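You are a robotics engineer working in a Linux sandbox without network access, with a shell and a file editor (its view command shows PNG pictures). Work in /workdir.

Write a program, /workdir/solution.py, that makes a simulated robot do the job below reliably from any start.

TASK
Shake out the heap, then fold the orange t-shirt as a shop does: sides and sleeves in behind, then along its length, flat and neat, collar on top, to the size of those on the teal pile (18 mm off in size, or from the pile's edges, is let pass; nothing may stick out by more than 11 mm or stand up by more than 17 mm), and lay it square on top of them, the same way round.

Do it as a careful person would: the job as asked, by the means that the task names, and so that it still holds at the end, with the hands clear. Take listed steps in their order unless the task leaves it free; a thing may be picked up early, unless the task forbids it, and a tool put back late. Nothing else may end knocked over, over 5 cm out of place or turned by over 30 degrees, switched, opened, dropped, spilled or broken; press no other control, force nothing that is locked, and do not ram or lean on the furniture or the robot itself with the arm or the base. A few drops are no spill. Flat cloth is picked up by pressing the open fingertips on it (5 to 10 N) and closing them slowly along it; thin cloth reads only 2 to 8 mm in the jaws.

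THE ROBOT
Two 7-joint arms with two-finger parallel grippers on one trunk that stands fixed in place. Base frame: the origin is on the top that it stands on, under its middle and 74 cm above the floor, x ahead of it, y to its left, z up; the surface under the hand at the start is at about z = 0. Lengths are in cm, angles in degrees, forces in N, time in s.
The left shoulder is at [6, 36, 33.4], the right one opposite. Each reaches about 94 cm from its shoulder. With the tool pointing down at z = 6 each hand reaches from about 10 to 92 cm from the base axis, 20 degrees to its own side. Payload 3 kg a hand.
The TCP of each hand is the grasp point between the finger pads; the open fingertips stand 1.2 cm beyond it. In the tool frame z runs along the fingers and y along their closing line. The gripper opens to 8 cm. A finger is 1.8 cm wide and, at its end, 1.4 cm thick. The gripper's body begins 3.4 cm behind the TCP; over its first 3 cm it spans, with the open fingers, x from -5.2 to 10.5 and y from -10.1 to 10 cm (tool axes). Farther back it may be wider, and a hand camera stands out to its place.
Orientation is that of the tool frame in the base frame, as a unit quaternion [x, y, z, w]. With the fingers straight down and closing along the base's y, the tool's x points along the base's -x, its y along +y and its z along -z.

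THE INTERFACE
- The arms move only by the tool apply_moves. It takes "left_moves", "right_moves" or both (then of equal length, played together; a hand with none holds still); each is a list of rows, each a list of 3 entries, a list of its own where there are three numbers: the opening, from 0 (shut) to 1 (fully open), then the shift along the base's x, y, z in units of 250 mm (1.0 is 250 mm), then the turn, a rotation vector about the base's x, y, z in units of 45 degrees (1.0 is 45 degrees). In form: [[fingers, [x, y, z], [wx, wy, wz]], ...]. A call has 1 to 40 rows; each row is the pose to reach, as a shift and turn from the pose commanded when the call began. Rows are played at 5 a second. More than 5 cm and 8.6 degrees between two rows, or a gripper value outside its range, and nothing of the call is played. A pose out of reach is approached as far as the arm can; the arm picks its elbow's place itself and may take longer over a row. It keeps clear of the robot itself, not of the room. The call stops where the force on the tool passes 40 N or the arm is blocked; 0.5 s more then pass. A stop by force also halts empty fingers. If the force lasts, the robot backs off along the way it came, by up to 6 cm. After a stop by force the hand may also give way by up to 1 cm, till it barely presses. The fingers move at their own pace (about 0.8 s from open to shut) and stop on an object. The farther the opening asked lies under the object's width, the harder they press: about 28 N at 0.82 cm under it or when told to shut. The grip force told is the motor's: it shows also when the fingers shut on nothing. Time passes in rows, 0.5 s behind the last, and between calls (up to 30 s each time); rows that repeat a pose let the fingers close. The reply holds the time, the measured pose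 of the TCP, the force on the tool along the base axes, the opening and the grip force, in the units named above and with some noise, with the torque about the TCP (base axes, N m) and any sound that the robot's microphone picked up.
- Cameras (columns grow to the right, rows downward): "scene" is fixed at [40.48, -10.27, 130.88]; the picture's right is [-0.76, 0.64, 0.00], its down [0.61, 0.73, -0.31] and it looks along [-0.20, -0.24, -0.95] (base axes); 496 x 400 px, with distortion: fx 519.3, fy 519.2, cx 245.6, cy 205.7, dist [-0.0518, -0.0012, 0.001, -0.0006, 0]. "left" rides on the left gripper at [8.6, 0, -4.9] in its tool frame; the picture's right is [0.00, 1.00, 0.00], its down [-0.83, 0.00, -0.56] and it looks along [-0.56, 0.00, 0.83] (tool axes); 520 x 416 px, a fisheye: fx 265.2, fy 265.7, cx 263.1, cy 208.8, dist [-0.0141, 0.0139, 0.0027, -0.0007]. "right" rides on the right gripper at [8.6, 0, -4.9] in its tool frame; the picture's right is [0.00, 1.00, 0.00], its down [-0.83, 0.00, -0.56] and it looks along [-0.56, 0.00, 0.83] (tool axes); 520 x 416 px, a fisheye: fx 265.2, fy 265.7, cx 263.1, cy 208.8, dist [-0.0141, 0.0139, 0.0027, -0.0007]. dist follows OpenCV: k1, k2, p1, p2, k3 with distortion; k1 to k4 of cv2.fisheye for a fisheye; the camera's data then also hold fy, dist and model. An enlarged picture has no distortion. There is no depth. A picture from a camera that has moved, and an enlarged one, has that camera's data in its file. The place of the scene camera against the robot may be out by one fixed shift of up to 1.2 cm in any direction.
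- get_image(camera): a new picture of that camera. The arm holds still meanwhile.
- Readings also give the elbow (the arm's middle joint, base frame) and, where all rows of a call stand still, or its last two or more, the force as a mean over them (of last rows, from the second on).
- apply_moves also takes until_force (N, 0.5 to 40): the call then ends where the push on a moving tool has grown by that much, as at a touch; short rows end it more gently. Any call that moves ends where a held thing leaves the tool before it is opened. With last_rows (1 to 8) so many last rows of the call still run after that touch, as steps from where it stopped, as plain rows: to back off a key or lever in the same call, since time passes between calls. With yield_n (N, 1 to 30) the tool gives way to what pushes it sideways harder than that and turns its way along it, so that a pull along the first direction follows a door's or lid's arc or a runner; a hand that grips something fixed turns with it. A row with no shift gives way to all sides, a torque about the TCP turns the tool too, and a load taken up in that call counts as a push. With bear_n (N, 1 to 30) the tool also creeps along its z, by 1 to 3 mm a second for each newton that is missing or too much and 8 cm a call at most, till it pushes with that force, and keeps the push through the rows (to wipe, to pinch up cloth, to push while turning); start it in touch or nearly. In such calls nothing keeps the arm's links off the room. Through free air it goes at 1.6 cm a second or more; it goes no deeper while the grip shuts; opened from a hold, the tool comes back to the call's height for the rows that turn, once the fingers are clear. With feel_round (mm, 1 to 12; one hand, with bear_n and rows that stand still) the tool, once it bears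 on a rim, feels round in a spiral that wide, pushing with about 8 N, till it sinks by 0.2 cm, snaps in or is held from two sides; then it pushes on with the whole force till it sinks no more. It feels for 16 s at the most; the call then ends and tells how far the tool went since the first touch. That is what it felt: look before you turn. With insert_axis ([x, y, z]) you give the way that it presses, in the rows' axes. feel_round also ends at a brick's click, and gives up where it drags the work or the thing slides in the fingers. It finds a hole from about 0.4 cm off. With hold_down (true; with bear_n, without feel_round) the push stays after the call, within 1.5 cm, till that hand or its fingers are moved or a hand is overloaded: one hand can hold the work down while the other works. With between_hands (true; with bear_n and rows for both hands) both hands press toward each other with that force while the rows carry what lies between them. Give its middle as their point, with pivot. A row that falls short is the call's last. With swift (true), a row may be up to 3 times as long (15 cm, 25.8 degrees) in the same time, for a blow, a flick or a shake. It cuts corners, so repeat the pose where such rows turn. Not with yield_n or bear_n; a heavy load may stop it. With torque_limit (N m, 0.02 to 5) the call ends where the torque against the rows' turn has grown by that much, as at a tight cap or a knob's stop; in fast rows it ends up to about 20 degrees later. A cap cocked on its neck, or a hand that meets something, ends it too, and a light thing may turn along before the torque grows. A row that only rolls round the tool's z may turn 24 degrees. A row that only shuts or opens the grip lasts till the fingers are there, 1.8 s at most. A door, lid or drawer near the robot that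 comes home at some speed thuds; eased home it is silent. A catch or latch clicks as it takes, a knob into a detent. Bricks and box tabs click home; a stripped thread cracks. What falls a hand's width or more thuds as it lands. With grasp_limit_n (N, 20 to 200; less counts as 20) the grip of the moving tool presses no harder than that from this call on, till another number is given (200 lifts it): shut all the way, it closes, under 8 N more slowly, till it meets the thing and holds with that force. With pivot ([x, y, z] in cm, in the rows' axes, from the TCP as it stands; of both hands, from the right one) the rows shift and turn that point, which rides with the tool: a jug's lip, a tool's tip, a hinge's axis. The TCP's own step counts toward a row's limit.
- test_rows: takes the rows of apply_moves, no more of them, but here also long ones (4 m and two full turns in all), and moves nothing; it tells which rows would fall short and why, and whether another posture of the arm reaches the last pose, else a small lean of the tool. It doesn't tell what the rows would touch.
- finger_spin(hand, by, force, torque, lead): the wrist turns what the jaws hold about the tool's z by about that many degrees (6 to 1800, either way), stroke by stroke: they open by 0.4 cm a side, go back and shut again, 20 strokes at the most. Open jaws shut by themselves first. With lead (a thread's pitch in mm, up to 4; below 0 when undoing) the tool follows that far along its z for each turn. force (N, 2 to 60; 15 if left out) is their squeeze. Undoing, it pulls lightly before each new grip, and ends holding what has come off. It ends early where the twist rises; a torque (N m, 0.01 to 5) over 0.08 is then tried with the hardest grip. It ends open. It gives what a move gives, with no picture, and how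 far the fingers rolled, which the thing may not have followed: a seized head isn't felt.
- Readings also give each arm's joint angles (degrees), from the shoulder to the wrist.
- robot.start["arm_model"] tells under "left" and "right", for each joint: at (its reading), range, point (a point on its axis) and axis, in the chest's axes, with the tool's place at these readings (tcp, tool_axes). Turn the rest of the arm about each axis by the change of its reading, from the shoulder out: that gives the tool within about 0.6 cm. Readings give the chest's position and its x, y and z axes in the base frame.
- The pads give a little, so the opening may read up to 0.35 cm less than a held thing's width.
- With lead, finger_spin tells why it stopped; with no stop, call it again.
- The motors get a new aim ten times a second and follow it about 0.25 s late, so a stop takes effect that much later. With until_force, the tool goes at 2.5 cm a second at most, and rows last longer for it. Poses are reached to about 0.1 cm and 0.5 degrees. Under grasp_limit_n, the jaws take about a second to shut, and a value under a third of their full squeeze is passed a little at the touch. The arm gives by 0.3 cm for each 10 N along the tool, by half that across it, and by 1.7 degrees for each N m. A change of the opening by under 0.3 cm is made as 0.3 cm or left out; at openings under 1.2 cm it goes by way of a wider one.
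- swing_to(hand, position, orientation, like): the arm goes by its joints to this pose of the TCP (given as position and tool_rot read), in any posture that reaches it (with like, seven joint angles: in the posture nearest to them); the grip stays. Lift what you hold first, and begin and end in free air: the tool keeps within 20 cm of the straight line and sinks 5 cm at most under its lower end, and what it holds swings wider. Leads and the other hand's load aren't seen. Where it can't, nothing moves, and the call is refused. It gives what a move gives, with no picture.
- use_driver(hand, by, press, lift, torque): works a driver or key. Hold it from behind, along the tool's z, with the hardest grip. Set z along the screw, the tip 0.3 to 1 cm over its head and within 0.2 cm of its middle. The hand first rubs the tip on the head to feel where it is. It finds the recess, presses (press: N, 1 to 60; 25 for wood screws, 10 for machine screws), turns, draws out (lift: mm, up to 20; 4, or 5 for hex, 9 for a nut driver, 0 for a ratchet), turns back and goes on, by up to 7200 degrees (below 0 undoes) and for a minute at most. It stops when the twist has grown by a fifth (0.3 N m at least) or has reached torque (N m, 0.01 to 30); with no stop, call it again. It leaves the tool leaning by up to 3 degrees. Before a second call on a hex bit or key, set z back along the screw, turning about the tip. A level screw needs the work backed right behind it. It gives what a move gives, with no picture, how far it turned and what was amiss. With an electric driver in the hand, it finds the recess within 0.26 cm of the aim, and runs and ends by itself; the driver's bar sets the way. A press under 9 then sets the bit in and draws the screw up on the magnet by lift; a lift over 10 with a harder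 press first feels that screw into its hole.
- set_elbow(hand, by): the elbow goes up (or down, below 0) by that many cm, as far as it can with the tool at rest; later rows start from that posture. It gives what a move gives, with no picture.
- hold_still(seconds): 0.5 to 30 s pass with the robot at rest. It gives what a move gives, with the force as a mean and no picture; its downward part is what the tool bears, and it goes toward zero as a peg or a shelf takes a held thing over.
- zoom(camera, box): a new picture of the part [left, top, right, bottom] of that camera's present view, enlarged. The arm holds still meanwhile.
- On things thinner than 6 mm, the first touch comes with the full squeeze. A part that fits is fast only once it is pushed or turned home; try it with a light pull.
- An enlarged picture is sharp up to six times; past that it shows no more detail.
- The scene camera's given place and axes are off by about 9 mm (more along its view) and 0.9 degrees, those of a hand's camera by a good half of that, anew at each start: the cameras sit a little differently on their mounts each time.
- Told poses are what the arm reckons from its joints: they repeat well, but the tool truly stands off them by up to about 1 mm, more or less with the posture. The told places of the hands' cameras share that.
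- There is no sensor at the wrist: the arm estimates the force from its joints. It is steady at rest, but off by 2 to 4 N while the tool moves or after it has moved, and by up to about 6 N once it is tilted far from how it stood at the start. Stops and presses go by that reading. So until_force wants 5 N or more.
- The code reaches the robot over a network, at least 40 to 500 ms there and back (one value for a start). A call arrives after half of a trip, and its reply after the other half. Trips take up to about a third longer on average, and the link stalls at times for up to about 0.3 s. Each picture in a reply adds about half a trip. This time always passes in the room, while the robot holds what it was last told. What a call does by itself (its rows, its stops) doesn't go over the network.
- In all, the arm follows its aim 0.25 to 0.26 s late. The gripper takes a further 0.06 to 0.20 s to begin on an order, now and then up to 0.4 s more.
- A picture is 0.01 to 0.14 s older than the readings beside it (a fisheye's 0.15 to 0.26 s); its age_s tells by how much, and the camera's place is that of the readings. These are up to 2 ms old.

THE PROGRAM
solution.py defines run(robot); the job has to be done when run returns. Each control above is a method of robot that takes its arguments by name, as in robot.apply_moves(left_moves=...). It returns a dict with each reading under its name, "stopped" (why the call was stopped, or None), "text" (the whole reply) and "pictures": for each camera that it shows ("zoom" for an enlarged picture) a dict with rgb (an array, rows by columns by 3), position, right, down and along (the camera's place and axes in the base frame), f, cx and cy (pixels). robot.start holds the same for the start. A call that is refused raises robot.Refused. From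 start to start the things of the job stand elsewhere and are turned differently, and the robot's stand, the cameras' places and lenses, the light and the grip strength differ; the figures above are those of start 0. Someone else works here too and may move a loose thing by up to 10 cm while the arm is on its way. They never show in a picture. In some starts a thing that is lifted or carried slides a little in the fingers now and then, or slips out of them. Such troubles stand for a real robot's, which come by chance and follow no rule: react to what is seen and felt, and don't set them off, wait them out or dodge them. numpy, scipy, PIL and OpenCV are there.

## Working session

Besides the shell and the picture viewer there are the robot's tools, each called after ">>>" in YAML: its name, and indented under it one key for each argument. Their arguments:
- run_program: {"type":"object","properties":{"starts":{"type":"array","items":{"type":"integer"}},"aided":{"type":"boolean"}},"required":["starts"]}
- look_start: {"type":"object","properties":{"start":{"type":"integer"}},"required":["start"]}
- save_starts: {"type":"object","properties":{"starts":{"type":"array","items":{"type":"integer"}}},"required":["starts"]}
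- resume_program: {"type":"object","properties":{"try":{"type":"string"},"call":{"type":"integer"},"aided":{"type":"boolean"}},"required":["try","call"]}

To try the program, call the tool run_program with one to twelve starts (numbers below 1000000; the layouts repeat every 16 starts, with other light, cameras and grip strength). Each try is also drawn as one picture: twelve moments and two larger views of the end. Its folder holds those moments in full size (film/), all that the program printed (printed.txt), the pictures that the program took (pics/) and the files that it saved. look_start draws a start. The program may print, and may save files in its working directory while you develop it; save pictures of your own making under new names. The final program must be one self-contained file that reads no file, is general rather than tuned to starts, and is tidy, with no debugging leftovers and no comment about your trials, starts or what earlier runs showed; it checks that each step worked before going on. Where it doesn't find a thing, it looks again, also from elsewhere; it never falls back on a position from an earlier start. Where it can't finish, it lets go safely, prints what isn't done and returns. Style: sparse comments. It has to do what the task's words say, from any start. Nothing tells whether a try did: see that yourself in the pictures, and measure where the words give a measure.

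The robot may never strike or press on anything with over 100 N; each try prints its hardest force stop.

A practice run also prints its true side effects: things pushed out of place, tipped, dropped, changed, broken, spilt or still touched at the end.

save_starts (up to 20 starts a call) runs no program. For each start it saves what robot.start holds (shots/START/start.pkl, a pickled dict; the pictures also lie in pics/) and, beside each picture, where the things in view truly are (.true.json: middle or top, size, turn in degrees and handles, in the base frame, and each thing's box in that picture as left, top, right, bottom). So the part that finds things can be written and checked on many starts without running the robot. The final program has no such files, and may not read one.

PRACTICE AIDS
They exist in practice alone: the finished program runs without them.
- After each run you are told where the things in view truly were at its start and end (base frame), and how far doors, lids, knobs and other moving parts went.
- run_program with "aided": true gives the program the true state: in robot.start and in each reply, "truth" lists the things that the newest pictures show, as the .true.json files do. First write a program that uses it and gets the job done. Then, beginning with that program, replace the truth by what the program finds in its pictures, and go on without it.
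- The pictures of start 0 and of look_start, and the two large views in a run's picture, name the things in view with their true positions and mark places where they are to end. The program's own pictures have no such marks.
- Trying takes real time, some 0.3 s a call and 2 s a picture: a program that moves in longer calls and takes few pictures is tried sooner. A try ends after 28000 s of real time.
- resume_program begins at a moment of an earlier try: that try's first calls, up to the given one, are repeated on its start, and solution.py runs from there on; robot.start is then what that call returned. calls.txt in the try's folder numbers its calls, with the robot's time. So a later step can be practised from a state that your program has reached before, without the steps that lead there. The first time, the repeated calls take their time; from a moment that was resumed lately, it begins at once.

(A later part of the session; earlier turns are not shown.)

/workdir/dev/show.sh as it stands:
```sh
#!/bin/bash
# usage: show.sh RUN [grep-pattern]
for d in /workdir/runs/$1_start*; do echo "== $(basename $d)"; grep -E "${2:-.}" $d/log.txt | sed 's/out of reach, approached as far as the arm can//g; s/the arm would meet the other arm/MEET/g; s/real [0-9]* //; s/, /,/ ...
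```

```bash
cd /workdir; cut -c1-300 runs/051_start73/log.txt | grep -v '^ *$' | head -75; cd dev; python end.py 4 470 '051_*'
```

```text
mount left [2.7, -2.0, -2.8]
mount right [0.6, -0.8, -5.6]
   truth [[26.6, -38.1, 0.3], [28.3, -46.6, 2.0], [16.1, -47.0, 0.1], [33.9, -40.0, 0.1], [21.4, -54.7, 0.3]] open 0.17 top 13.2
   truth [[26.6, -38.1, 0.3], [28.3, -46.6, 2.0], [16.1, -47.0, 0.1], [33.9, -40.0, 0.1], [21.4, -54.7, 0.3]] open 0.17 top 13.2
   truth [[26.6, -38.1, 0.3], [28.3, -46.6, 2.0], [16.1, -47.0, 0.1], [33.9, -40.0, 0.1], [21.4, -54.7, 0.3]] open 0.17 top 13.2
pile [28.0, -7.1] [23.5, 21.1] 111.8 [9.8, 2.6]
front 52.2 pile left 5.4
MOVE spread 9.4
spread from right [34.2, -39.9] (np.float64(18.596544800860492), np.float64(18.0)) 0.4
pinch 0.50 7 real 83 sim 18.8 L [42.0, 51.9, 45.0] 7.99 [0.2, -0.2, -0.3] R [34.0, -40.0, 1.6] 0.44 [-0.2, 1.5, 11.5] 
lifted real 110 sim 20.2 L [42.0, 51.9, 45.0] 7.99 [-0.3, 0.2, -0.4] R [33.9, -39.9, 6.4] 0.44 [0.1, 1.4, -1.6] 
   truth [[32.7, 23.7, 32.6], [34.4, 21.6, 15.7], [44.9, 15.3, 17.6], [38.3, 21.2, 65.0], [39.2, 26.9, 40.5]] open 0.11 top 66.7
length 50.4
   truth [[32.1, 21.6, 4.6], [31.9, 32.1, 1.6], [45.2, 20.9, 1.4], [38.1, 6.8, 25.0], [34.7, 14.8, 6.0]] open 0.2 top 26.7
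tail [32.3, 31.9] [32.5, 30.1]
pinch 0.55 7 real 506 sim 44.5 L [32.4, 30.3, 1.6] 0.37 [0.2, -0.6, 5.7] R [38.0, 6.0, 26.5] 0.41 [-0.7, 1.4, -0.3] 
span 40.4
taut 44.4 1.6
shaken real 665 sim 54.9 L [48.9, 55.4, 44.8] 0.34 [-0.2, -0.9, -0.5] R [49.0, 11.0, 45.1] 0.44 [0.2, 1.9, -0.1] 
laid real 778 sim 61.1 L [21.9, 55.0, 2.8] 0.34 [1.7, -1.1, -0.6] R [16.5, 11.0, 3.1] 0.44 [-0.3, 2.0, 0.5] 
    joints [13.3, 18.5, -50.6, 165.2, 39.8, 29.2, -167.5] [26.8, 36.8, 43.2, 134.3, -57.4, 29.5, 27.6]
posture right [-117.4, 70.1, 134.7, 146.7, -42.6, 94.4, -5.3]
swing real 891 sim 79.7 L [43.9, 33.0, 47.8] 7.99 [0.1, 0.4, 0.0] R [38.0, -38.0, 38.0] 7.99 [0.5, 1.0, -0.7] 
    joints [2.7, -17.1, 0.8, 113.0, 1.6, 106.2, 3.7] [-3.3, -43.7, -0.1, 150.5, -0.3, 73.2, -48.5]
   truth [[37.1, 33.1, 1.2], [21.3, 57.5, 0.9], [52.4, 38.4, 1.0], [16.2, 11.4, 3.2], [40.1, 13.6, 0.2]] open 0.65 top 4.6
lie [24.2, 29.0, 133.2, 1.0, 0.0, -3.3, -7.6] miss 0.06
two hands [-11.5, 4.1] [-16.0, 46.8] (array([46.2, 22.8]), (np.float64(44.127069013617046), np.float64(0.0))) (array([20.4, 55. ]), (np.float64(24.12706901361404), np.float64(30.0)))
MOVE lay_open 79.7
pinch 0.46 7 real 1022 sim 92.8 L [20.2, 55.0, 2.0] 0.31 [0.2, -2.0, 9.4] R [46.2, 23.0, 1.4] 0.51 [-3.3, 3.3, 6.8] 
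lifted real 1049 sim 94.7 L [20.2, 55.0, 6.8] 0.27 [1.2, -0.1, -0.5] R [46.2, 22.8, 6.0] 0.27 [-0.5, 1.3, -1.8] 
span 36.65
taut 42.65 2.5
shaken real 1167 sim 105.5 L [49.0, 60.2, 45.0] 0.27 [0.1, -3.1, -0.2] R [49.0, 17.8, 45.1] 0.27 [-0.1, 3.0, -0.2] 
laid real 1232 sim 111.7 L [17.5, 59.9, 3.0] 0.27 [2.4, -1.0, 0.1] R [22.0, 17.8, 3.0] 0.27 [0.2, 2.2, 0.3] 
    joints [-38.8, 10.5, -20.8, 167.1, 14.7, 19.4, -20.4] [51.0, 35.5, 20.3, 121.9, -26.1, 26.6, 85.8]
   truth [[43.2, 61.5, 0.2], [17.3, 61.6, 1.1], [32.7, 27.7, 1.3], [54.7, 24.5, 0.7], [27.9, 14.7, 0.2]] open 0.76 top 3.2
far half [28.6, 36.4, 89.6, 1.0, 0.0] miss 0.01
FACE 1.0 true True
MOVE flip 121.2
corner [44.1, 60.4] [-15.3, 47.8]
flip grips [39.2, 17.0] [38.8, 59.8] {'right': (np.float64(90.53944825631103), np.float64(0.0)), 'left': (np.float64(0.5394482563110472), 0)}
down real 1295 sim 128.2 L [38.8, 58.5, 1.6] 4.28 [-1.9, 0.2, 8.8] R [39.2, 17.0, 12.4] 3.98 [0.2, 1.3, -0.9] 
edge real 1317 sim 130.3 L [38.9, 57.1, 1.5] 0.34 [0.3, 2.4, 3.6] R [39.2, 17.0, 12.4] 3.98 [0.1, 1.3, -0.9] 
pinch 0.50 7 real 1383 sim 138.5 L [38.9, 57.1, 1.5] 0.34 [0.2, 2.5, 3.3] R [39.2, 17.1, 1.5] 0.41 [-0.2, -1.4, 7.8] 
lifted real 1403 sim 140.6 L [38.8, 57.2, 6.4] 0.34 [1.0, -0.4, -0.8] R [39.2, 16.9, 6.1] 0.37 [-0.3, 1.1, -1.2] 
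span 38.3
taut 44.3 2.5
shaken real 1496 sim 151.8 L [49.0, 60.9, 45.0] 0.34 [-0.3, -2.3, -1.3] R [48.9, 17.1, 45.1] 0.37 [-0.9, 1.6, 0.0] 
laid real 1561 sim 158.0 L [21.5, 60.7, 3.0] 0.34 [0.7, -1.2, 1.2] R [16.5, 17.1, 3.0] 0.41 [0.1, 2.4, -0.6] 
    joints [-42.4, 11.3, -10.7, 167.0, 17.2, 10.8, -76.9] [67.2, 31.5, 10.0, 127.1, -13.6, 22.0, 5.1]
   truth [[25.8, 60.7, 0.6], [41.8, 62.0, 1.1], [51.5, 25.8, 0.1], [30.3, 24.7, 1.5], [25.1, 15.0, 0.2]] open 0.72 top 2.8
half folded [24.8, 37.2, 90.5, 1.0, -0.0, -3.5, -8.9] miss 13 fold at [10.0, 7.7] gaps [0.1, 0.1, 0.3]
far half [24.9, 37.4, 90.0, 1.0, -0.0] miss 0.02
MOVE lay_open 167.7
pinch 0.46 7 real 1681 sim 179.9 L [41.0, 60.2, 1.6] 0.71 [0.8, -0.6, 7.0] R [36.4, 17.6, 1.5] 0.24 [-1.6, -0.3, 6.8] 
lifted real 1709 sim 181.2 L [41.0, 60.1, 6.3] 0.37 [-0.6, -0.5, -1.4] R [36.4, 17.4, 6.1] 0.24 [-0.2, 1.4, -1.3] 
span 40.02
taut 44.02 2.0
shaken real 1816 sim 190.4 L [49.0, 61.8, 45.1] 0.37 [1.1, -2.2, -1.1] R [48.9, 17.8, 45.1] 0.24 [0.6, 2.1, -0.4] 
laid real 1901 sim 196.4 L [17.5, 61.5, 3.0] 0.37 [1.1, -1.3, 1.2] R [22.0, 17.8, 3.0] 0.24 [0.4, 2.1, -0.2] 
    joints [-42.5, 10.8, -18.2, 166.8, 16.3, 15.5, -136.8] [59.7, 34.0, 12.3, 122.4, -16.5, 25.2, 79.6]
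posture left [-29.8, -19.7, 27.7, 112.5, 7.5, 107.0, -4.4]
swing real 1955 sim 207.8 L [44.0, 33.1, 48.0] 7.99 [-0.8, -1.1, 0.7] R [38.0, -38.0, 38.0] 7.96 [-0.7, 0.2, -0.3] 
    joints [3.1, -17.2, 0.3, 112.8, 1.7, 106.1, 3.6] [24.2, -47.6, -22.3, 150.0, -16.9, 75.9, -32.0]
posture right [24.2, -47.6, -22.3, 150.0, -16.9, 75.9, -32.0]
swing real 1958 sim 209.5 L [44.0, 33.1, 48.0] 7.99 [-0.6, -1.0, 0.7] R [38.0, -38.0, 38.0] 7.96 [-0.7, -0.1, 0.3] 
    joints [3.0, -17.2, 0.4, 112.8, 1.7, 106.1, 3.6] [-3.0, -43.5, -0.4, 150.5, -0.5, 73.1, -48.3]
   truth [[43.5, 61.3, 0.2], [17.8, 61.7, 0.7], [33.8, 27.8, 0.8], [54.0, 24.8, 0.4], [27.4, 14.6, 0.2]] open 0.76 top 2.8
far half [27.9, 36.5, 89.4, 1.0, -0.0] miss 0.01
FACE 1.0 true True
MOVE flip 209.5
corner [44.7, 60.1] [-16.3, 47.5]
flip grips [38.1, 16.6] [39.4, 60.2] {'right': (np.float64(88.34029082695827), np.float64(0.0)), 'left': (np.float64(-1.6597091730417333), 0)}
down real 1981 sim 215.8 L [39.4, 58.9, 1.5] 4.28 [-0.7, -0.3, 5.0] R [38.2, 16.6, 12.4] 3.98 [-0.3, 0.0, -0.3] 
edge real 2018 sim 218.4 L [39.3, 57.5, 1.5] 0.31 [0.0, 2.0, 2.3] R [38.2, 16.6, 12.4] 3.98 [-0.3, 0.0, -0.3] 
051_start56 len 24.1 (-11.5..12.6) wid 22.6 (-11.6..11.0) h50 6.7 h90 7.3 h99.5 8.1 top 7.8 pile (23.6, 20.9)
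051_start58 len 24.5 (-12.6..11.9) wid 22.0 (-11.2..10.7) h50 6.6 h90 7.0 h99.5 7.5 top 7.2 pile (23.5, 21.2)
051_start59 len 24.2 (-11.6..12.6) wid 21.8 (-10.3..11.5) h50 6.5 h90 6.9 h99.5 7.3 top 7.2 pile (23.4, 20.8)
051_start61 len 23.9 (-12.0..11.9) wid 23.2 (-11.8..11.4) h50 7.1 h90 8.2 h99.5 9.2 top 9.1 pile (23.5, 21.1)
051_start62 len 24.7 (-12.2..12.4) wid 21.8 (-10.4..11.5) h50 6.7 h90 7.1 h99.5 7.7 top 7.1 pile (23.4, 21.0)
051_start63 len 24.4 (-11.7..12.7) wid 21.0 (-10.0..11.0) h50 6.6 h90 7.0 h99.5 7.4 top 7.2 pile (23.5, 20.9)
051_start64 len 23.8 (-10.6..13.2) wid 22.4 (-10.4..11.9) h50 7.0 h90 7.7 h99.5 8.0 top 7.8 pile (23.4, 21.1)
051_start65 len 24.8 (-12.1..12.8) wid 22.5 (-11.2..11.3) h50 6.4 h90 6.9 h99.5 7.3 top 7.3 pile (23.3, 20.9)
051_start66 len 24.4 (-12.1..12.4) wid 22.6 (-11.3..11.2) h50 6.7 h90 7.1 h99.5 7.5 top 7.5 pile (23.4, 21.0)
```

View /workdir/pics/a.png

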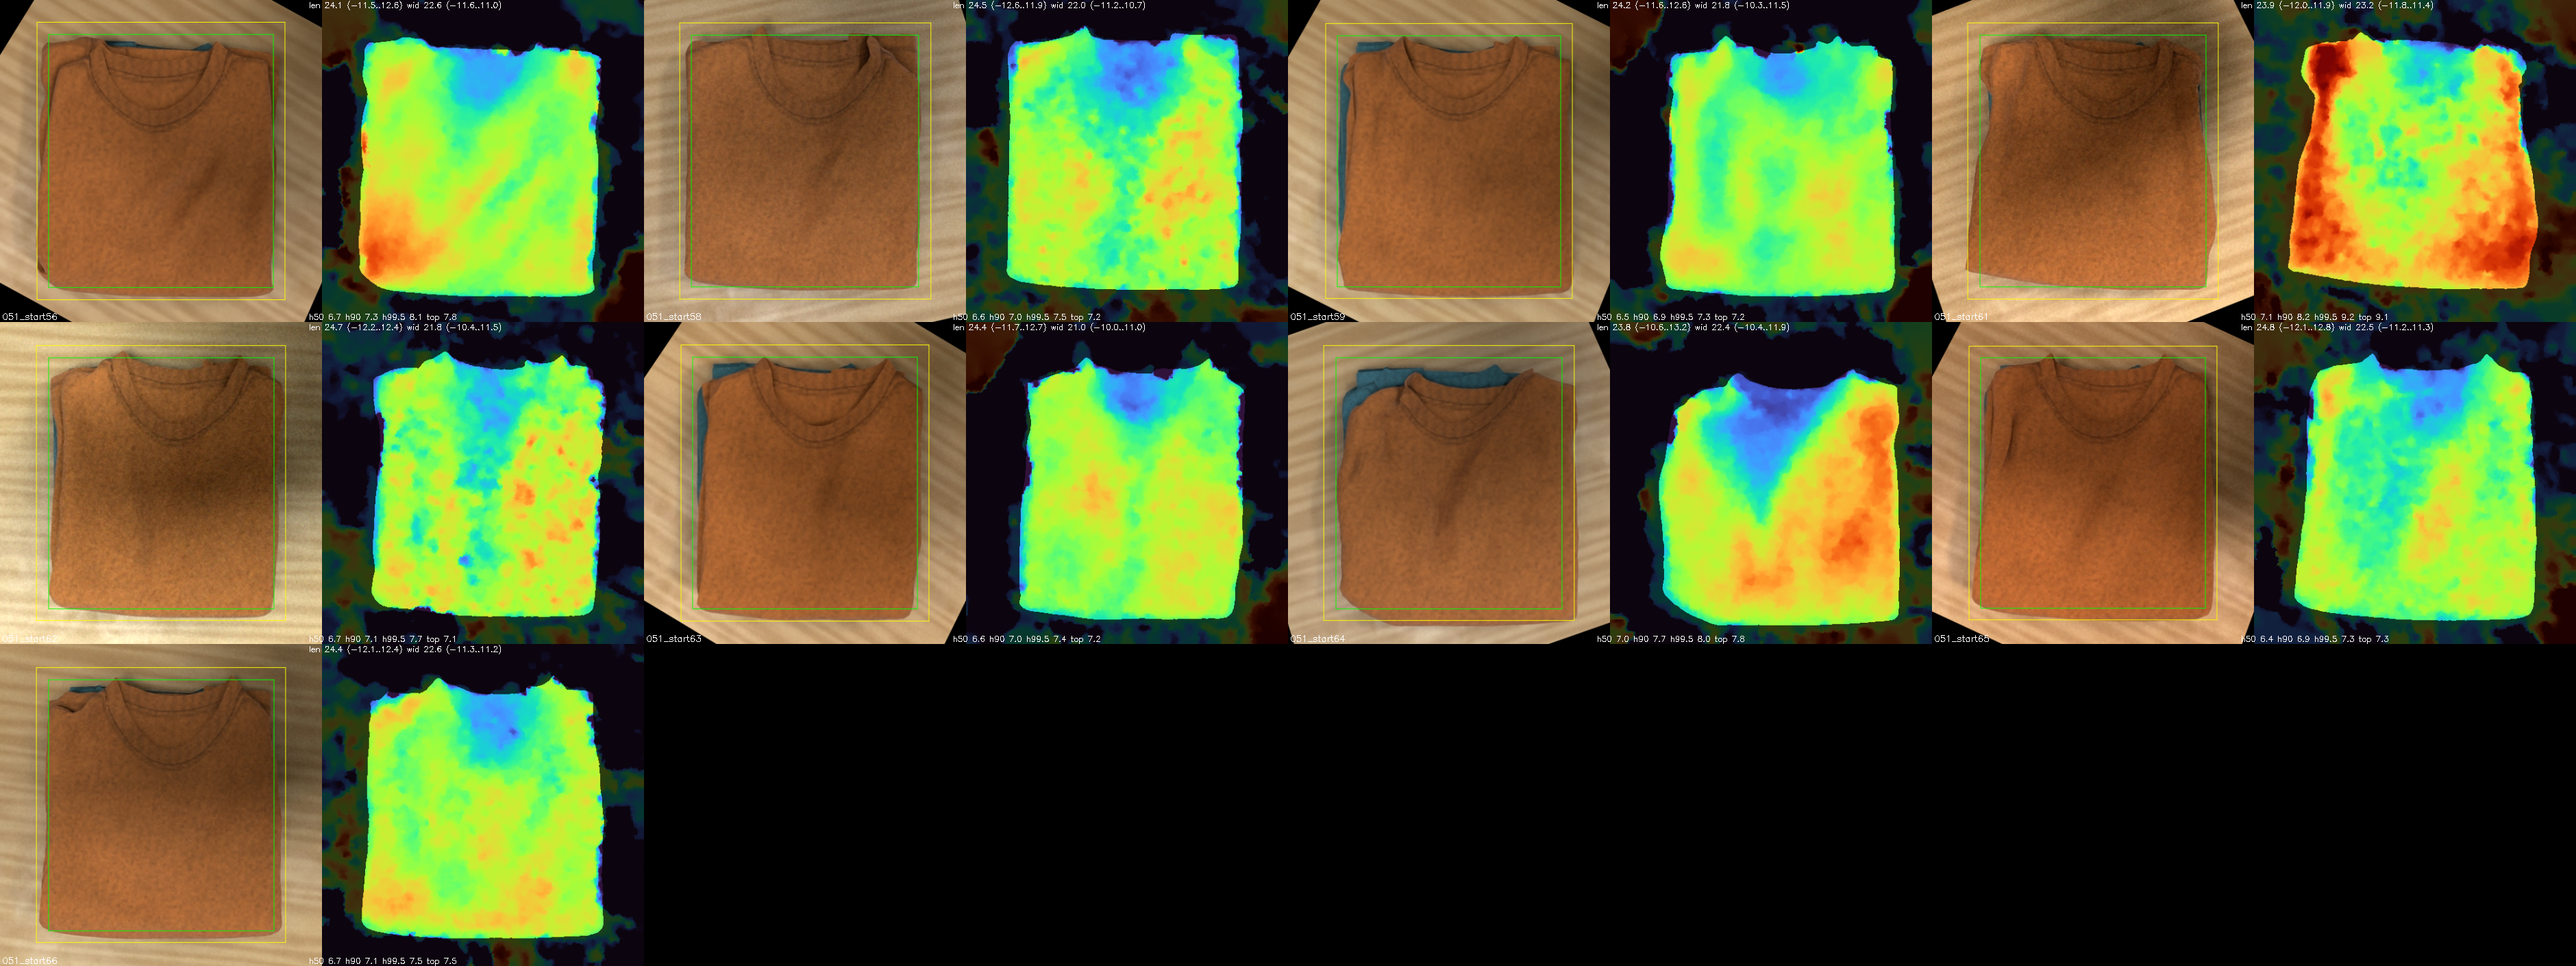

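```bash
cd /workdir; cut -c1-300 runs/051_start73/log.txt | grep -v '^ *$' | sed -n 75,112p; echo; dev/show.sh 051 'SHORT|text|setback|REDO|RESULT|refused' 240 | head -150
```

```text
edge real 2018 sim 218.4 L [39.3, 57.5, 1.5] 0.31 [0.0, 2.0, 2.3] R [38.2, 16.6, 12.4] 3.98 [-0.3, 0.0, -0.3] 
pinch 0.50 7 real 2104 sim 226.6 L [39.3, 57.5, 1.5] 0.31 [0.1, 1.7, 2.2] R [38.1, 16.7, 1.4] 0.37 [-0.2, -1.0, 7.0] 
lifted real 2122 sim 227.9 L [39.3, 57.5, 6.4] 0.31 [0.6, 0.5, -0.7] R [38.1, 16.6, 6.0] 0.37 [0.2, 0.4, -0.3] 
span 39.14
taut 45.14 4.2
shaken real 2248 sim 238.5 L [49.1, 60.7, 45.0] 0.31 [-0.9, 0.0, -1.4] R [49.0, 17.0, 45.1] 0.37 [0.2, 2.4, -0.6] 
laid real 2332 sim 244.7 L [21.6, 60.5, 3.0] 0.31 [0.6, -1.5, 0.9] R [16.5, 17.0, 3.0] 0.37 [0.4, 0.6, 0.7] 
    joints [-36.7, 11.4, -15.1, 167.1, 18.2, 11.1, -76.9] [52.6, 34.1, 23.1, 125.7, -31.1, 25.8, 17.6]
   truth [[24.1, 60.6, 0.6], [41.5, 61.2, 0.5], [50.6, 24.7, 0.1], [30.6, 24.9, 1.1], [24.0, 14.9, 0.2]] open 0.71 top 3.0
half folded [24.6, 36.6, 88.8, 1.0, -0.0, -4.8, -8.7] miss 23 fold at [9.6, 7.7] gaps [0.1, 0.1, 0.6]
MOVE spread 252.8
spread from right [28.5, 14.1] (np.float64(262.64856022751377), np.float64(10.0)) 0.4
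pinch 0.50 7 real 2467 sim 270.0 L [42.0, 52.0, 45.0] 7.99 [-0.5, -2.1, 0.5] R [28.6, 14.3, 1.4] 0.31 [1.0, -0.4, 7.2] 
lifted real 2483 sim 271.4 L [42.0, 52.0, 45.0] 7.99 [-0.3, -1.8, 0.5] R [28.5, 14.3, 6.1] 0.27 [-0.3, 0.8, -1.5] 
   truth [[35.1, 19.5, 12.1], [32.3, 15.8, 15.6], [33.7, 16.1, 42.7], [43.5, 20.3, 32.6], [39.3, 21.2, 61.2]] open 0.09 top 65.6
length 55.8
   truth [[35.0, 29.9, 0.3], [33.7, 20.7, 0.2], [32.3, 2.1, 8.7], [42.1, 9.4, 0.1], [39.3, 6.4, 26.9]] open 0.18 top 31.2
tail [35.9, 30.2] [35.9, 28.4]
pinch 0.55 7 real 2853 sim 299.6 L [35.9, 28.5, 1.6] 0.44 [-1.5, 0.0, 13.4] R [37.9, 6.1, 31.8] 0.24 [-0.1, 0.4, -1.3] 
span 44.0
taut 54.0 2.3
shaken real 3235 sim 315.5 L [48.9, 64.8, 44.8] 0.41 [0.3, -0.8, 0.0] R [49.0, 11.0, 45.0] 0.24 [-0.6, 1.8, -0.2] 
laid real 3325 sim 322.5 L [21.9, 64.6, 2.8] 0.44 [1.0, -2.3, 0.8] R [16.6, 10.9, 3.0] 0.24 [0.0, 0.4, -0.4] 
    joints [-48.5, 15.1, -3.1, 163.8, 36.1, 1.3, -177.4] [82.6, 25.4, -4.1, 139.1, 7.0, 15.3, -17.7]
posture left [-25.3, -19.0, 24.1, 112.8, 6.6, 106.7, -3.1]
swing real 3358 sim 334.8 L [44.0, 33.0, 48.0] 7.99 [0.2, -0.1, 0.5] R [38.0, -38.0, 38.0] 7.99 [0.0, 1.2, -0.3] 
    joints [3.5, -17.0, 0.1, 112.6, 1.5, 106.4, 3.9] [37.1, -52.7, -32.0, 149.3, -25.3, 79.6, -23.6]
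posture right [37.1, -52.7, -32.0, 149.3, -25.3, 79.6, -23.6]
swing real 3360 sim 336.8 L [44.0, 33.1, 48.0] 7.99 [-0.3, -0.1, 0.6] R [38.0, -38.0, 38.0] 7.99 [-0.4, 0.1, 0.0] 
    joints [3.5, -17.0, 0.1, 112.6, 1.5, 106.4, 3.8] [-2.9, -43.8, -0.5, 150.6, -0.5, 73.1, -48.2]
   truth [[21.2, 64.1, 1.6], [43.5, 49.1, 0.4], [37.6, 14.4, 0.3], [38.0, 33.7, 0.1], [18.6, 13.7, 2.6]] open 0.57 top 3.3
lie [14.2, 34.9, 261.2, 1.0, -0.0, -2.8, 2.3] miss 0.08
MOVE spread 336.8
spread from left [25.8, 11.4] (np.float64(-189.5654766949816), np.float64(-8.0)) 0.4
pinch 0.50 7 real 3404 sim 348.8 L [25.8, 11.4, 1.7] 0.0 [0.6, -0.1, 1.1] R [38.1, -38.0, 38.0] 7.99 [-0.2, 0.7, 0.1] 
pinch 0.65 7 real 3449 sim 354.7 L [25.7, 11.4, 1.5] 0.2 [-3.6, 4.1, 19.8] R [38.1, -38.0, 38.0] 7.99 [-0.8, 0.8, 0.0] 
lifted real 3465 sim 356.0 L [25.6, 11.4, 6.4] 0.2 [0.6, -0.2, -0.7] R [38.1, -38.0, 38.0] 7.99 [-0.6, 1.0, 0.7] 
   truth [[41.4, 29.2, 9.3], [42.5, 36.2, 22.6], [40.0, 36.3, 56.9], [42.5, 25.6, 22.4], [42.9, 30.8, 51.0]] open 0.09 top 65.7

== 051_start55
SHORT sim 129.9 L [42.0,52.0,45.0] 7.98 [1.7,-1.1,0.9] R [17.8,26.7,10.9] 3.97 [-1.7,1.2,0.4] 
    text right hand : row 4 (row 4: the arm would meet the robot's body; short by 2.5 cm and 0.0 degrees)
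setback a place was out of reach
SHORT sim 147.4 L [42.0,52.0,44.9] 7.98 [0.1,-1.4,1.7] R [19.1,35.1,10.4] 3.97 [-1.3,0.6,0.1] 
    text right hand : row 4 (row 4: the arm would meet the robot's body; short by 2.0 cm and 0.0 degrees)
setback a place was out of reach
SHORT sim 168.8 L [42.0,52.0,45.0] 7.98 [0.4,-0.4,0.1] R [17.9,27.1,10.6] 3.97 [-1.7,1.8,-0.3] 
    text right hand : row 4 (row 4: the arm would meet the robot's body; short by 2.2 cm and 0.0 degrees)
setback a place was out of reach
SHORT sim 184.3 L [42.0,52.0,45.0] 7.98 [1.1,-0.2,2.2] R [18.8,34.8,10.2] 3.97 [-1.3,1.2,-0.3] 
    text right hand : row 4 (row 4: the arm would meet the robot's body; short by 1.9 cm and 0.0 degrees)
setback a place was out of reach
SHORT sim 203.8 L [42.0,52.0,45.0] 7.98 [1.5,0.5,1.2] R [17.8,26.4,10.9] 3.97 [-1.7,0.2,0.3] 
    text right hand : row 4 (row 4: the arm would meet the robot's body; short by 2.5 cm and 0.0 degrees)
setback a place was out of reach
SHORT sim 220.1 L [42.0,52.0,45.0] 7.98 [1.1,-0.8,1.7] R [19.0,35.4,9.8] 3.97 [-1.1,0.7,0.1] 
    text right hand : row 4 (row 4: the arm would meet the robot's body; short by 1.5 cm and 0.0 degrees)
setback a place was out of reach
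SHORT sim 242.2 L [41.9,52.0,45.0] 7.98 [0.7,-0.8,0.9] R [19.0,35.1,10.4] 3.97 [-2.4,-0.4,0.3] 
    text right hand : row 4 (row 4: the arm would meet the robot's body; short by 2.1 cm and 0.0 degrees)
setback a place was out of reach
SHORT sim 262.8 L [42.0,52.0,45.0] 7.98 [0.7,0.1,0.5] R [17.8,26.4,10.8] 3.97 [-1.4,-0.3,-0.4] 
    text right hand : row 4 (row 4: the arm would meet the robot's body; short by 2.4 cm and 0.0 degrees)
setback a place was out of reach
REDO ['the shirt would not lie flat']
SHORT sim 283.6 L [42.0,52.0,45.0] 7.98 [0.6,-1.9,1.3] R [17.8,26.6,10.9] 3.97 [-2.0,0.4,0.8] 
    text right hand : row 4 (row 4: the arm would meet the robot's body; short by 2.5 cm and 0.0 degrees)
setback a place was out of reach
SHORT sim 299.8 L [42.0,52.0,45.0] 7.98 [1.5,-0.4,2.1] R [18.8,34.6,10.4] 3.97 [-1.6,-0.1,-0.2] 
    text right hand : row 4 (row 4: the arm would meet the robot's body; short by 2.0 cm and 0.0 degrees)
setback a place was out of reach
SHORT sim 320.6 L [42.0,52.0,45.0] 7.98 [2.2,-0.9,1.5] R [17.8,26.4,10.8] 3.97 [-2.2,0.6,-0.1] 
    text right hand : row 4 (row 4: the arm would meet the robot's body; short by 2.4 cm and 0.0 degrees)
setback a place was out of reach
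SHORT sim 336.9 L [42.0,51.9,45.0] 7.98 [0.1,-2.1,1.3] R [18.8,34.6,10.5] 3.97 [-2.5,2.0,0.5] 
    text right hand : row 4 (row 4: the arm would meet the robot's body; short by 2.0 cm and 0.0 degrees)
setback a place was out of reach
SHORT sim 357.9 L [42.0,52.0,45.0] 7.98 [1.1,-1.0,1.1] R [17.8,26.4,10.8] 3.97 [-1.7,0.6,1.3] 
    text right hand : row 4 (row 4: the arm would meet the robot's body; short by 2.4 cm and 0.0 degrees)
setback a place was out of reach
SHORT sim 374.6 L [41.9,52.0,45.0] 7.98 [2.0,-0.4,0.8] R [19.0,35.4,9.9] 3.97 [-1.7,-0.3,0.1] 
    text right hand : row 4 (row 4: the arm would meet the robot's body; short by 1.5 cm and 0.0 degrees)
setback a place was out of reach
SHORT sim 394.6 L [42.0,51.8,45.0] 7.98 [0.5,-0.1,2.2] R [17.8,26.4,10.8] 3.97 [-2.4,1.3,-0.7] 
    text right hand : row 4 (row 4: the arm would meet the robot's body; short by 2.4 cm and 0.0 degrees)
setback a place was out of reach
SHORT sim 410.4 L [42.0,52.2,45.0] 7.98 [0.6,-0.8,1.3] R [17.8,26.4,10.9] 3.97 [-1.1,2.9,0.2] 
    text right hand : row 4 (row 4: the arm would meet the robot's body; short by 2.5 cm and 0.0 degrees)
setback a place was out of reach
SHORT sim 426.2 L [42.0,52.0,45.0] 7.98 [-0.7,-0.1,1.4] R [18.7,34.6,10.4] 3.97 [-1.6,1.2,2.2] 
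    text right hand : row 4 (row 4: the arm would meet the robot's body; short by 2.0 cm and 0.0 degrees)
setback a place was out of reach
SHORT sim 447.1 L [42.0,52.0,45.0] 7.98 [-0.6,-0.5,2.5] R [18.0,27.0,10.7] 3.97 [-1.5,0.4,1.0] 
    text right hand : row 4 (row 4: the arm would meet the robot's body; short by 2.2 cm and 0.0 degrees)
setback a place was out of reach
RESULT ['the shirt would not lie flat'] 458.9
== 051_start56
SHORT sim 249.6 L [44.4,34.1,11.2] 1.64 [-0.9,-0.9,0.5] R [30.5,31.3,11.4] 1.61 [-0.6,1.3,-1.2] stopped in row 3 (left hand): the arm was blocked (arm near the other 
    text stops so far: 1 | stopped in row 3 (left hand): the arm was blocked (arm near the other arm); the commanded pose is now the measured one
SHORT sim 251.9 L [44.3,34.1,12.2] 4.05 [-1.8,-1.3,2.0] R [30.5,31.2,12.4] 4.0 [0.7,1.6,0.1] stopped in row 2 (left hand): the arm was blocked (arm near the other 
    text stops so far: 2 | stopped in row 2 (left hand): the arm was blocked (arm near the other arm); the commanded pose is now the measured one
REDO ['stopped in row 3 (left hand): the arm was blocked (arm near the other arm); the commanded pose is now the measured one']
RESULT [] 902.3
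== 051_start58
SHORT sim 231.0 L [41.9,30.7,8.5] 1.59 [0.9,0.2,2.3] R [28.5,30.4,8.0] 1.55 [0.0,-0.2,0.1] 
    text right hand : row 1 (row 1: MEET; short by 1.4 cm and 3.0 degrees)
REDO ['a part sticks out']
SHORT sim 384.2 L [21.9,63.8,2.8] 0.44 [1.6,-0.7,1.5] R [16.4,11.0,3.0] 0.07 [-0.8,1.0,2.6] stopped in row 27 (right hand): the held thing left the tool; the comm
    text stopped in row 27 (right hand): the held thing left the tool; the commanded pose is now the measured one
setback stopped in row 27 (right hand): the held thing left the tool; the commanded pose is now the measured one
RESULT [] 931.0
== 051_start59
RESULT [] 296.0
== 051_start60
SHORT sim 394.8 L [34.8,-4.0,19.0] 2.79 [-4.1,0.4,0.1] R [29.7,-23.9,16.0] 2.83 [0.3,1.2,-2.6] 
    text right hand : row 3 (row 3: the arm would meet the robot's body; short by 3.7 cm and 0.0 degrees)
REDO ['a place was out of reach']
SHORT sim 1100.4 L [34.8,-3.9,18.9] 2.77 [-0.3,-0.5,-0.4] R [29.8,-24.1,16.0] 2.83 [0.3,1.1,-0.1] 
    text right hand : row 3 (row 3: the arm would meet the robot's body; short by 3.7 cm and 0.0 degrees)
RESULT ['a place was out of reach'] 1107.9
== 051_start61
SHORT sim 64.5 L [48.9,55.6,44.8] 0.42 [1.6,1.2,0.0] R [49.0,11.0,45.0] 0.06 [-1.6,0.4,0.9] stopped in row 4 (right hand): the held thing left the tool; the comma
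    text stopped in row 4 (right hand): the held thing left the tool; the commanded pose is now the measured one
setback the cloth slipped from the fingers
SHORT sim 511.4 L [32.7,-14.5,31.3] 2.6 [3.0,1.3,-1.0] R [33.9,-56.0,40.0] 2.83 [-0.6,-0.5,0.0] 
    text left hand : row 7 (row 7: MEET; short by 1.0 cm and 4.0 degrees)
RESULT ['a place was out of reach'] 520.1
== 051_start62
RESULT [] 374.6
== 051_start63
SHORT sim 94.2 L [19.5,57.3,1.5] 3.69 [-1.0,-0.6,-0.2] R [46.2,24.0,1.6] 0.99 [0.3,-0.2,-0.2] stopped in row 3 (left hand): the force on the tool passed its limit a
    text stops so far: 1,the hardest at 40 N | stopped in row 3 (left hand): the force on the tool passed its limit at 40 N (the readings are from after the stop); the commanded pose is now the measured one
RESULT [] 337.1
== 051_start64
REDO ['the sides did not fold in evenly']
SHORT sim 467.4 L [42.4,51.8,46.3] 8.0 [1.5,0.3,-0.4] R [35.7,42.8,34.6] 0.37 [-2.2,0.7,-0.4] stopped in row 17 (right hand): the force on the tool passed its limit
    text stops so far: 1,the hardest at 40 N | stopped in row 17 (right hand): the force on the tool passed its limit at 40 N (the readings are from after the stop) (hand on the other arm); the commanded pose is now the measured one
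setback stopped in row 17 (right hand): the force on the tool passed its limit at 40 N (the readings are from after the stop) (hand on the other arm); the commanded pose is now the measured one
SHORT sim 471.8 L [42.3,51.8,46.7] 8.0 [1.7,0.9,-1.4] R [34.8,43.0,35.6] 0.37 [0.4,-1.2,3.1] stopped in row 3 (right hand): the force on the tool passed its limit 
    text right hand : row 3 (row 3: MEET; short by 1.0 cm and 4.0 degrees) | stops so far: 2,the hardest at 42 N | stopped in row 3 (right hand): the force on the tool passed its limit at 42 N (the readings are from after the stop) (hand on
SHORT sim 522.9 L [40.0,43.0,38.0] 0.34 [0.2,-0.6,-2.0] R [40.0,10.8,37.6] 0.0 [-2.6,-0.3,1.0] stopped in row 9 (right hand): the held thing left the tool; the comma
    text stops so far: 2,the hardest at 42 N | stopped in row 9 (right hand): the held thing left the tool; the commanded pose is now the measured one
setback stopped in row 9 (right hand): the held thing left the tool; the commanded pose is now the measured one
RESULT [] 1043.7
== 051_start65
RESULT [] 299.3
== 051_start66
RESULT [] 418.4
== 051_start73
SHORT sim 567.0 L [42.0,52.0,45.1] 7.99 [0.6,-2.2,-0.2] R [47.1,36.8,56.2] 0.31 [-1.8,0.8,-1.2] 
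    text right hand : row 27 (row 27: MEET; short by 0.5 cm and 2.0 degrees)
setback a place was out of reach
SHORT sim 571.5 L [42.1,52.0,45.0] 7.99 [-0.9,-0.3,3.0] R [47.1,36.8,56.1] 0.31 [-2.3,0.3,-1.8] 
    text right hand : row 1 (row 1: MEET; short by 0.2 cm and 5.0 degrees)
SHORT sim 574.7 L [42.1,52.0,45.0] 7.99 [-0.9,-0.2,3.0] R [47.0,36.8,62.7] 2.79 [-1.6,0.6,-0.9] 
    text right hand : row 6 (row 6: MEET; short by 2.8 cm and 6.0 degrees)
RESULT ['a place was out of reach'] 582.0
```

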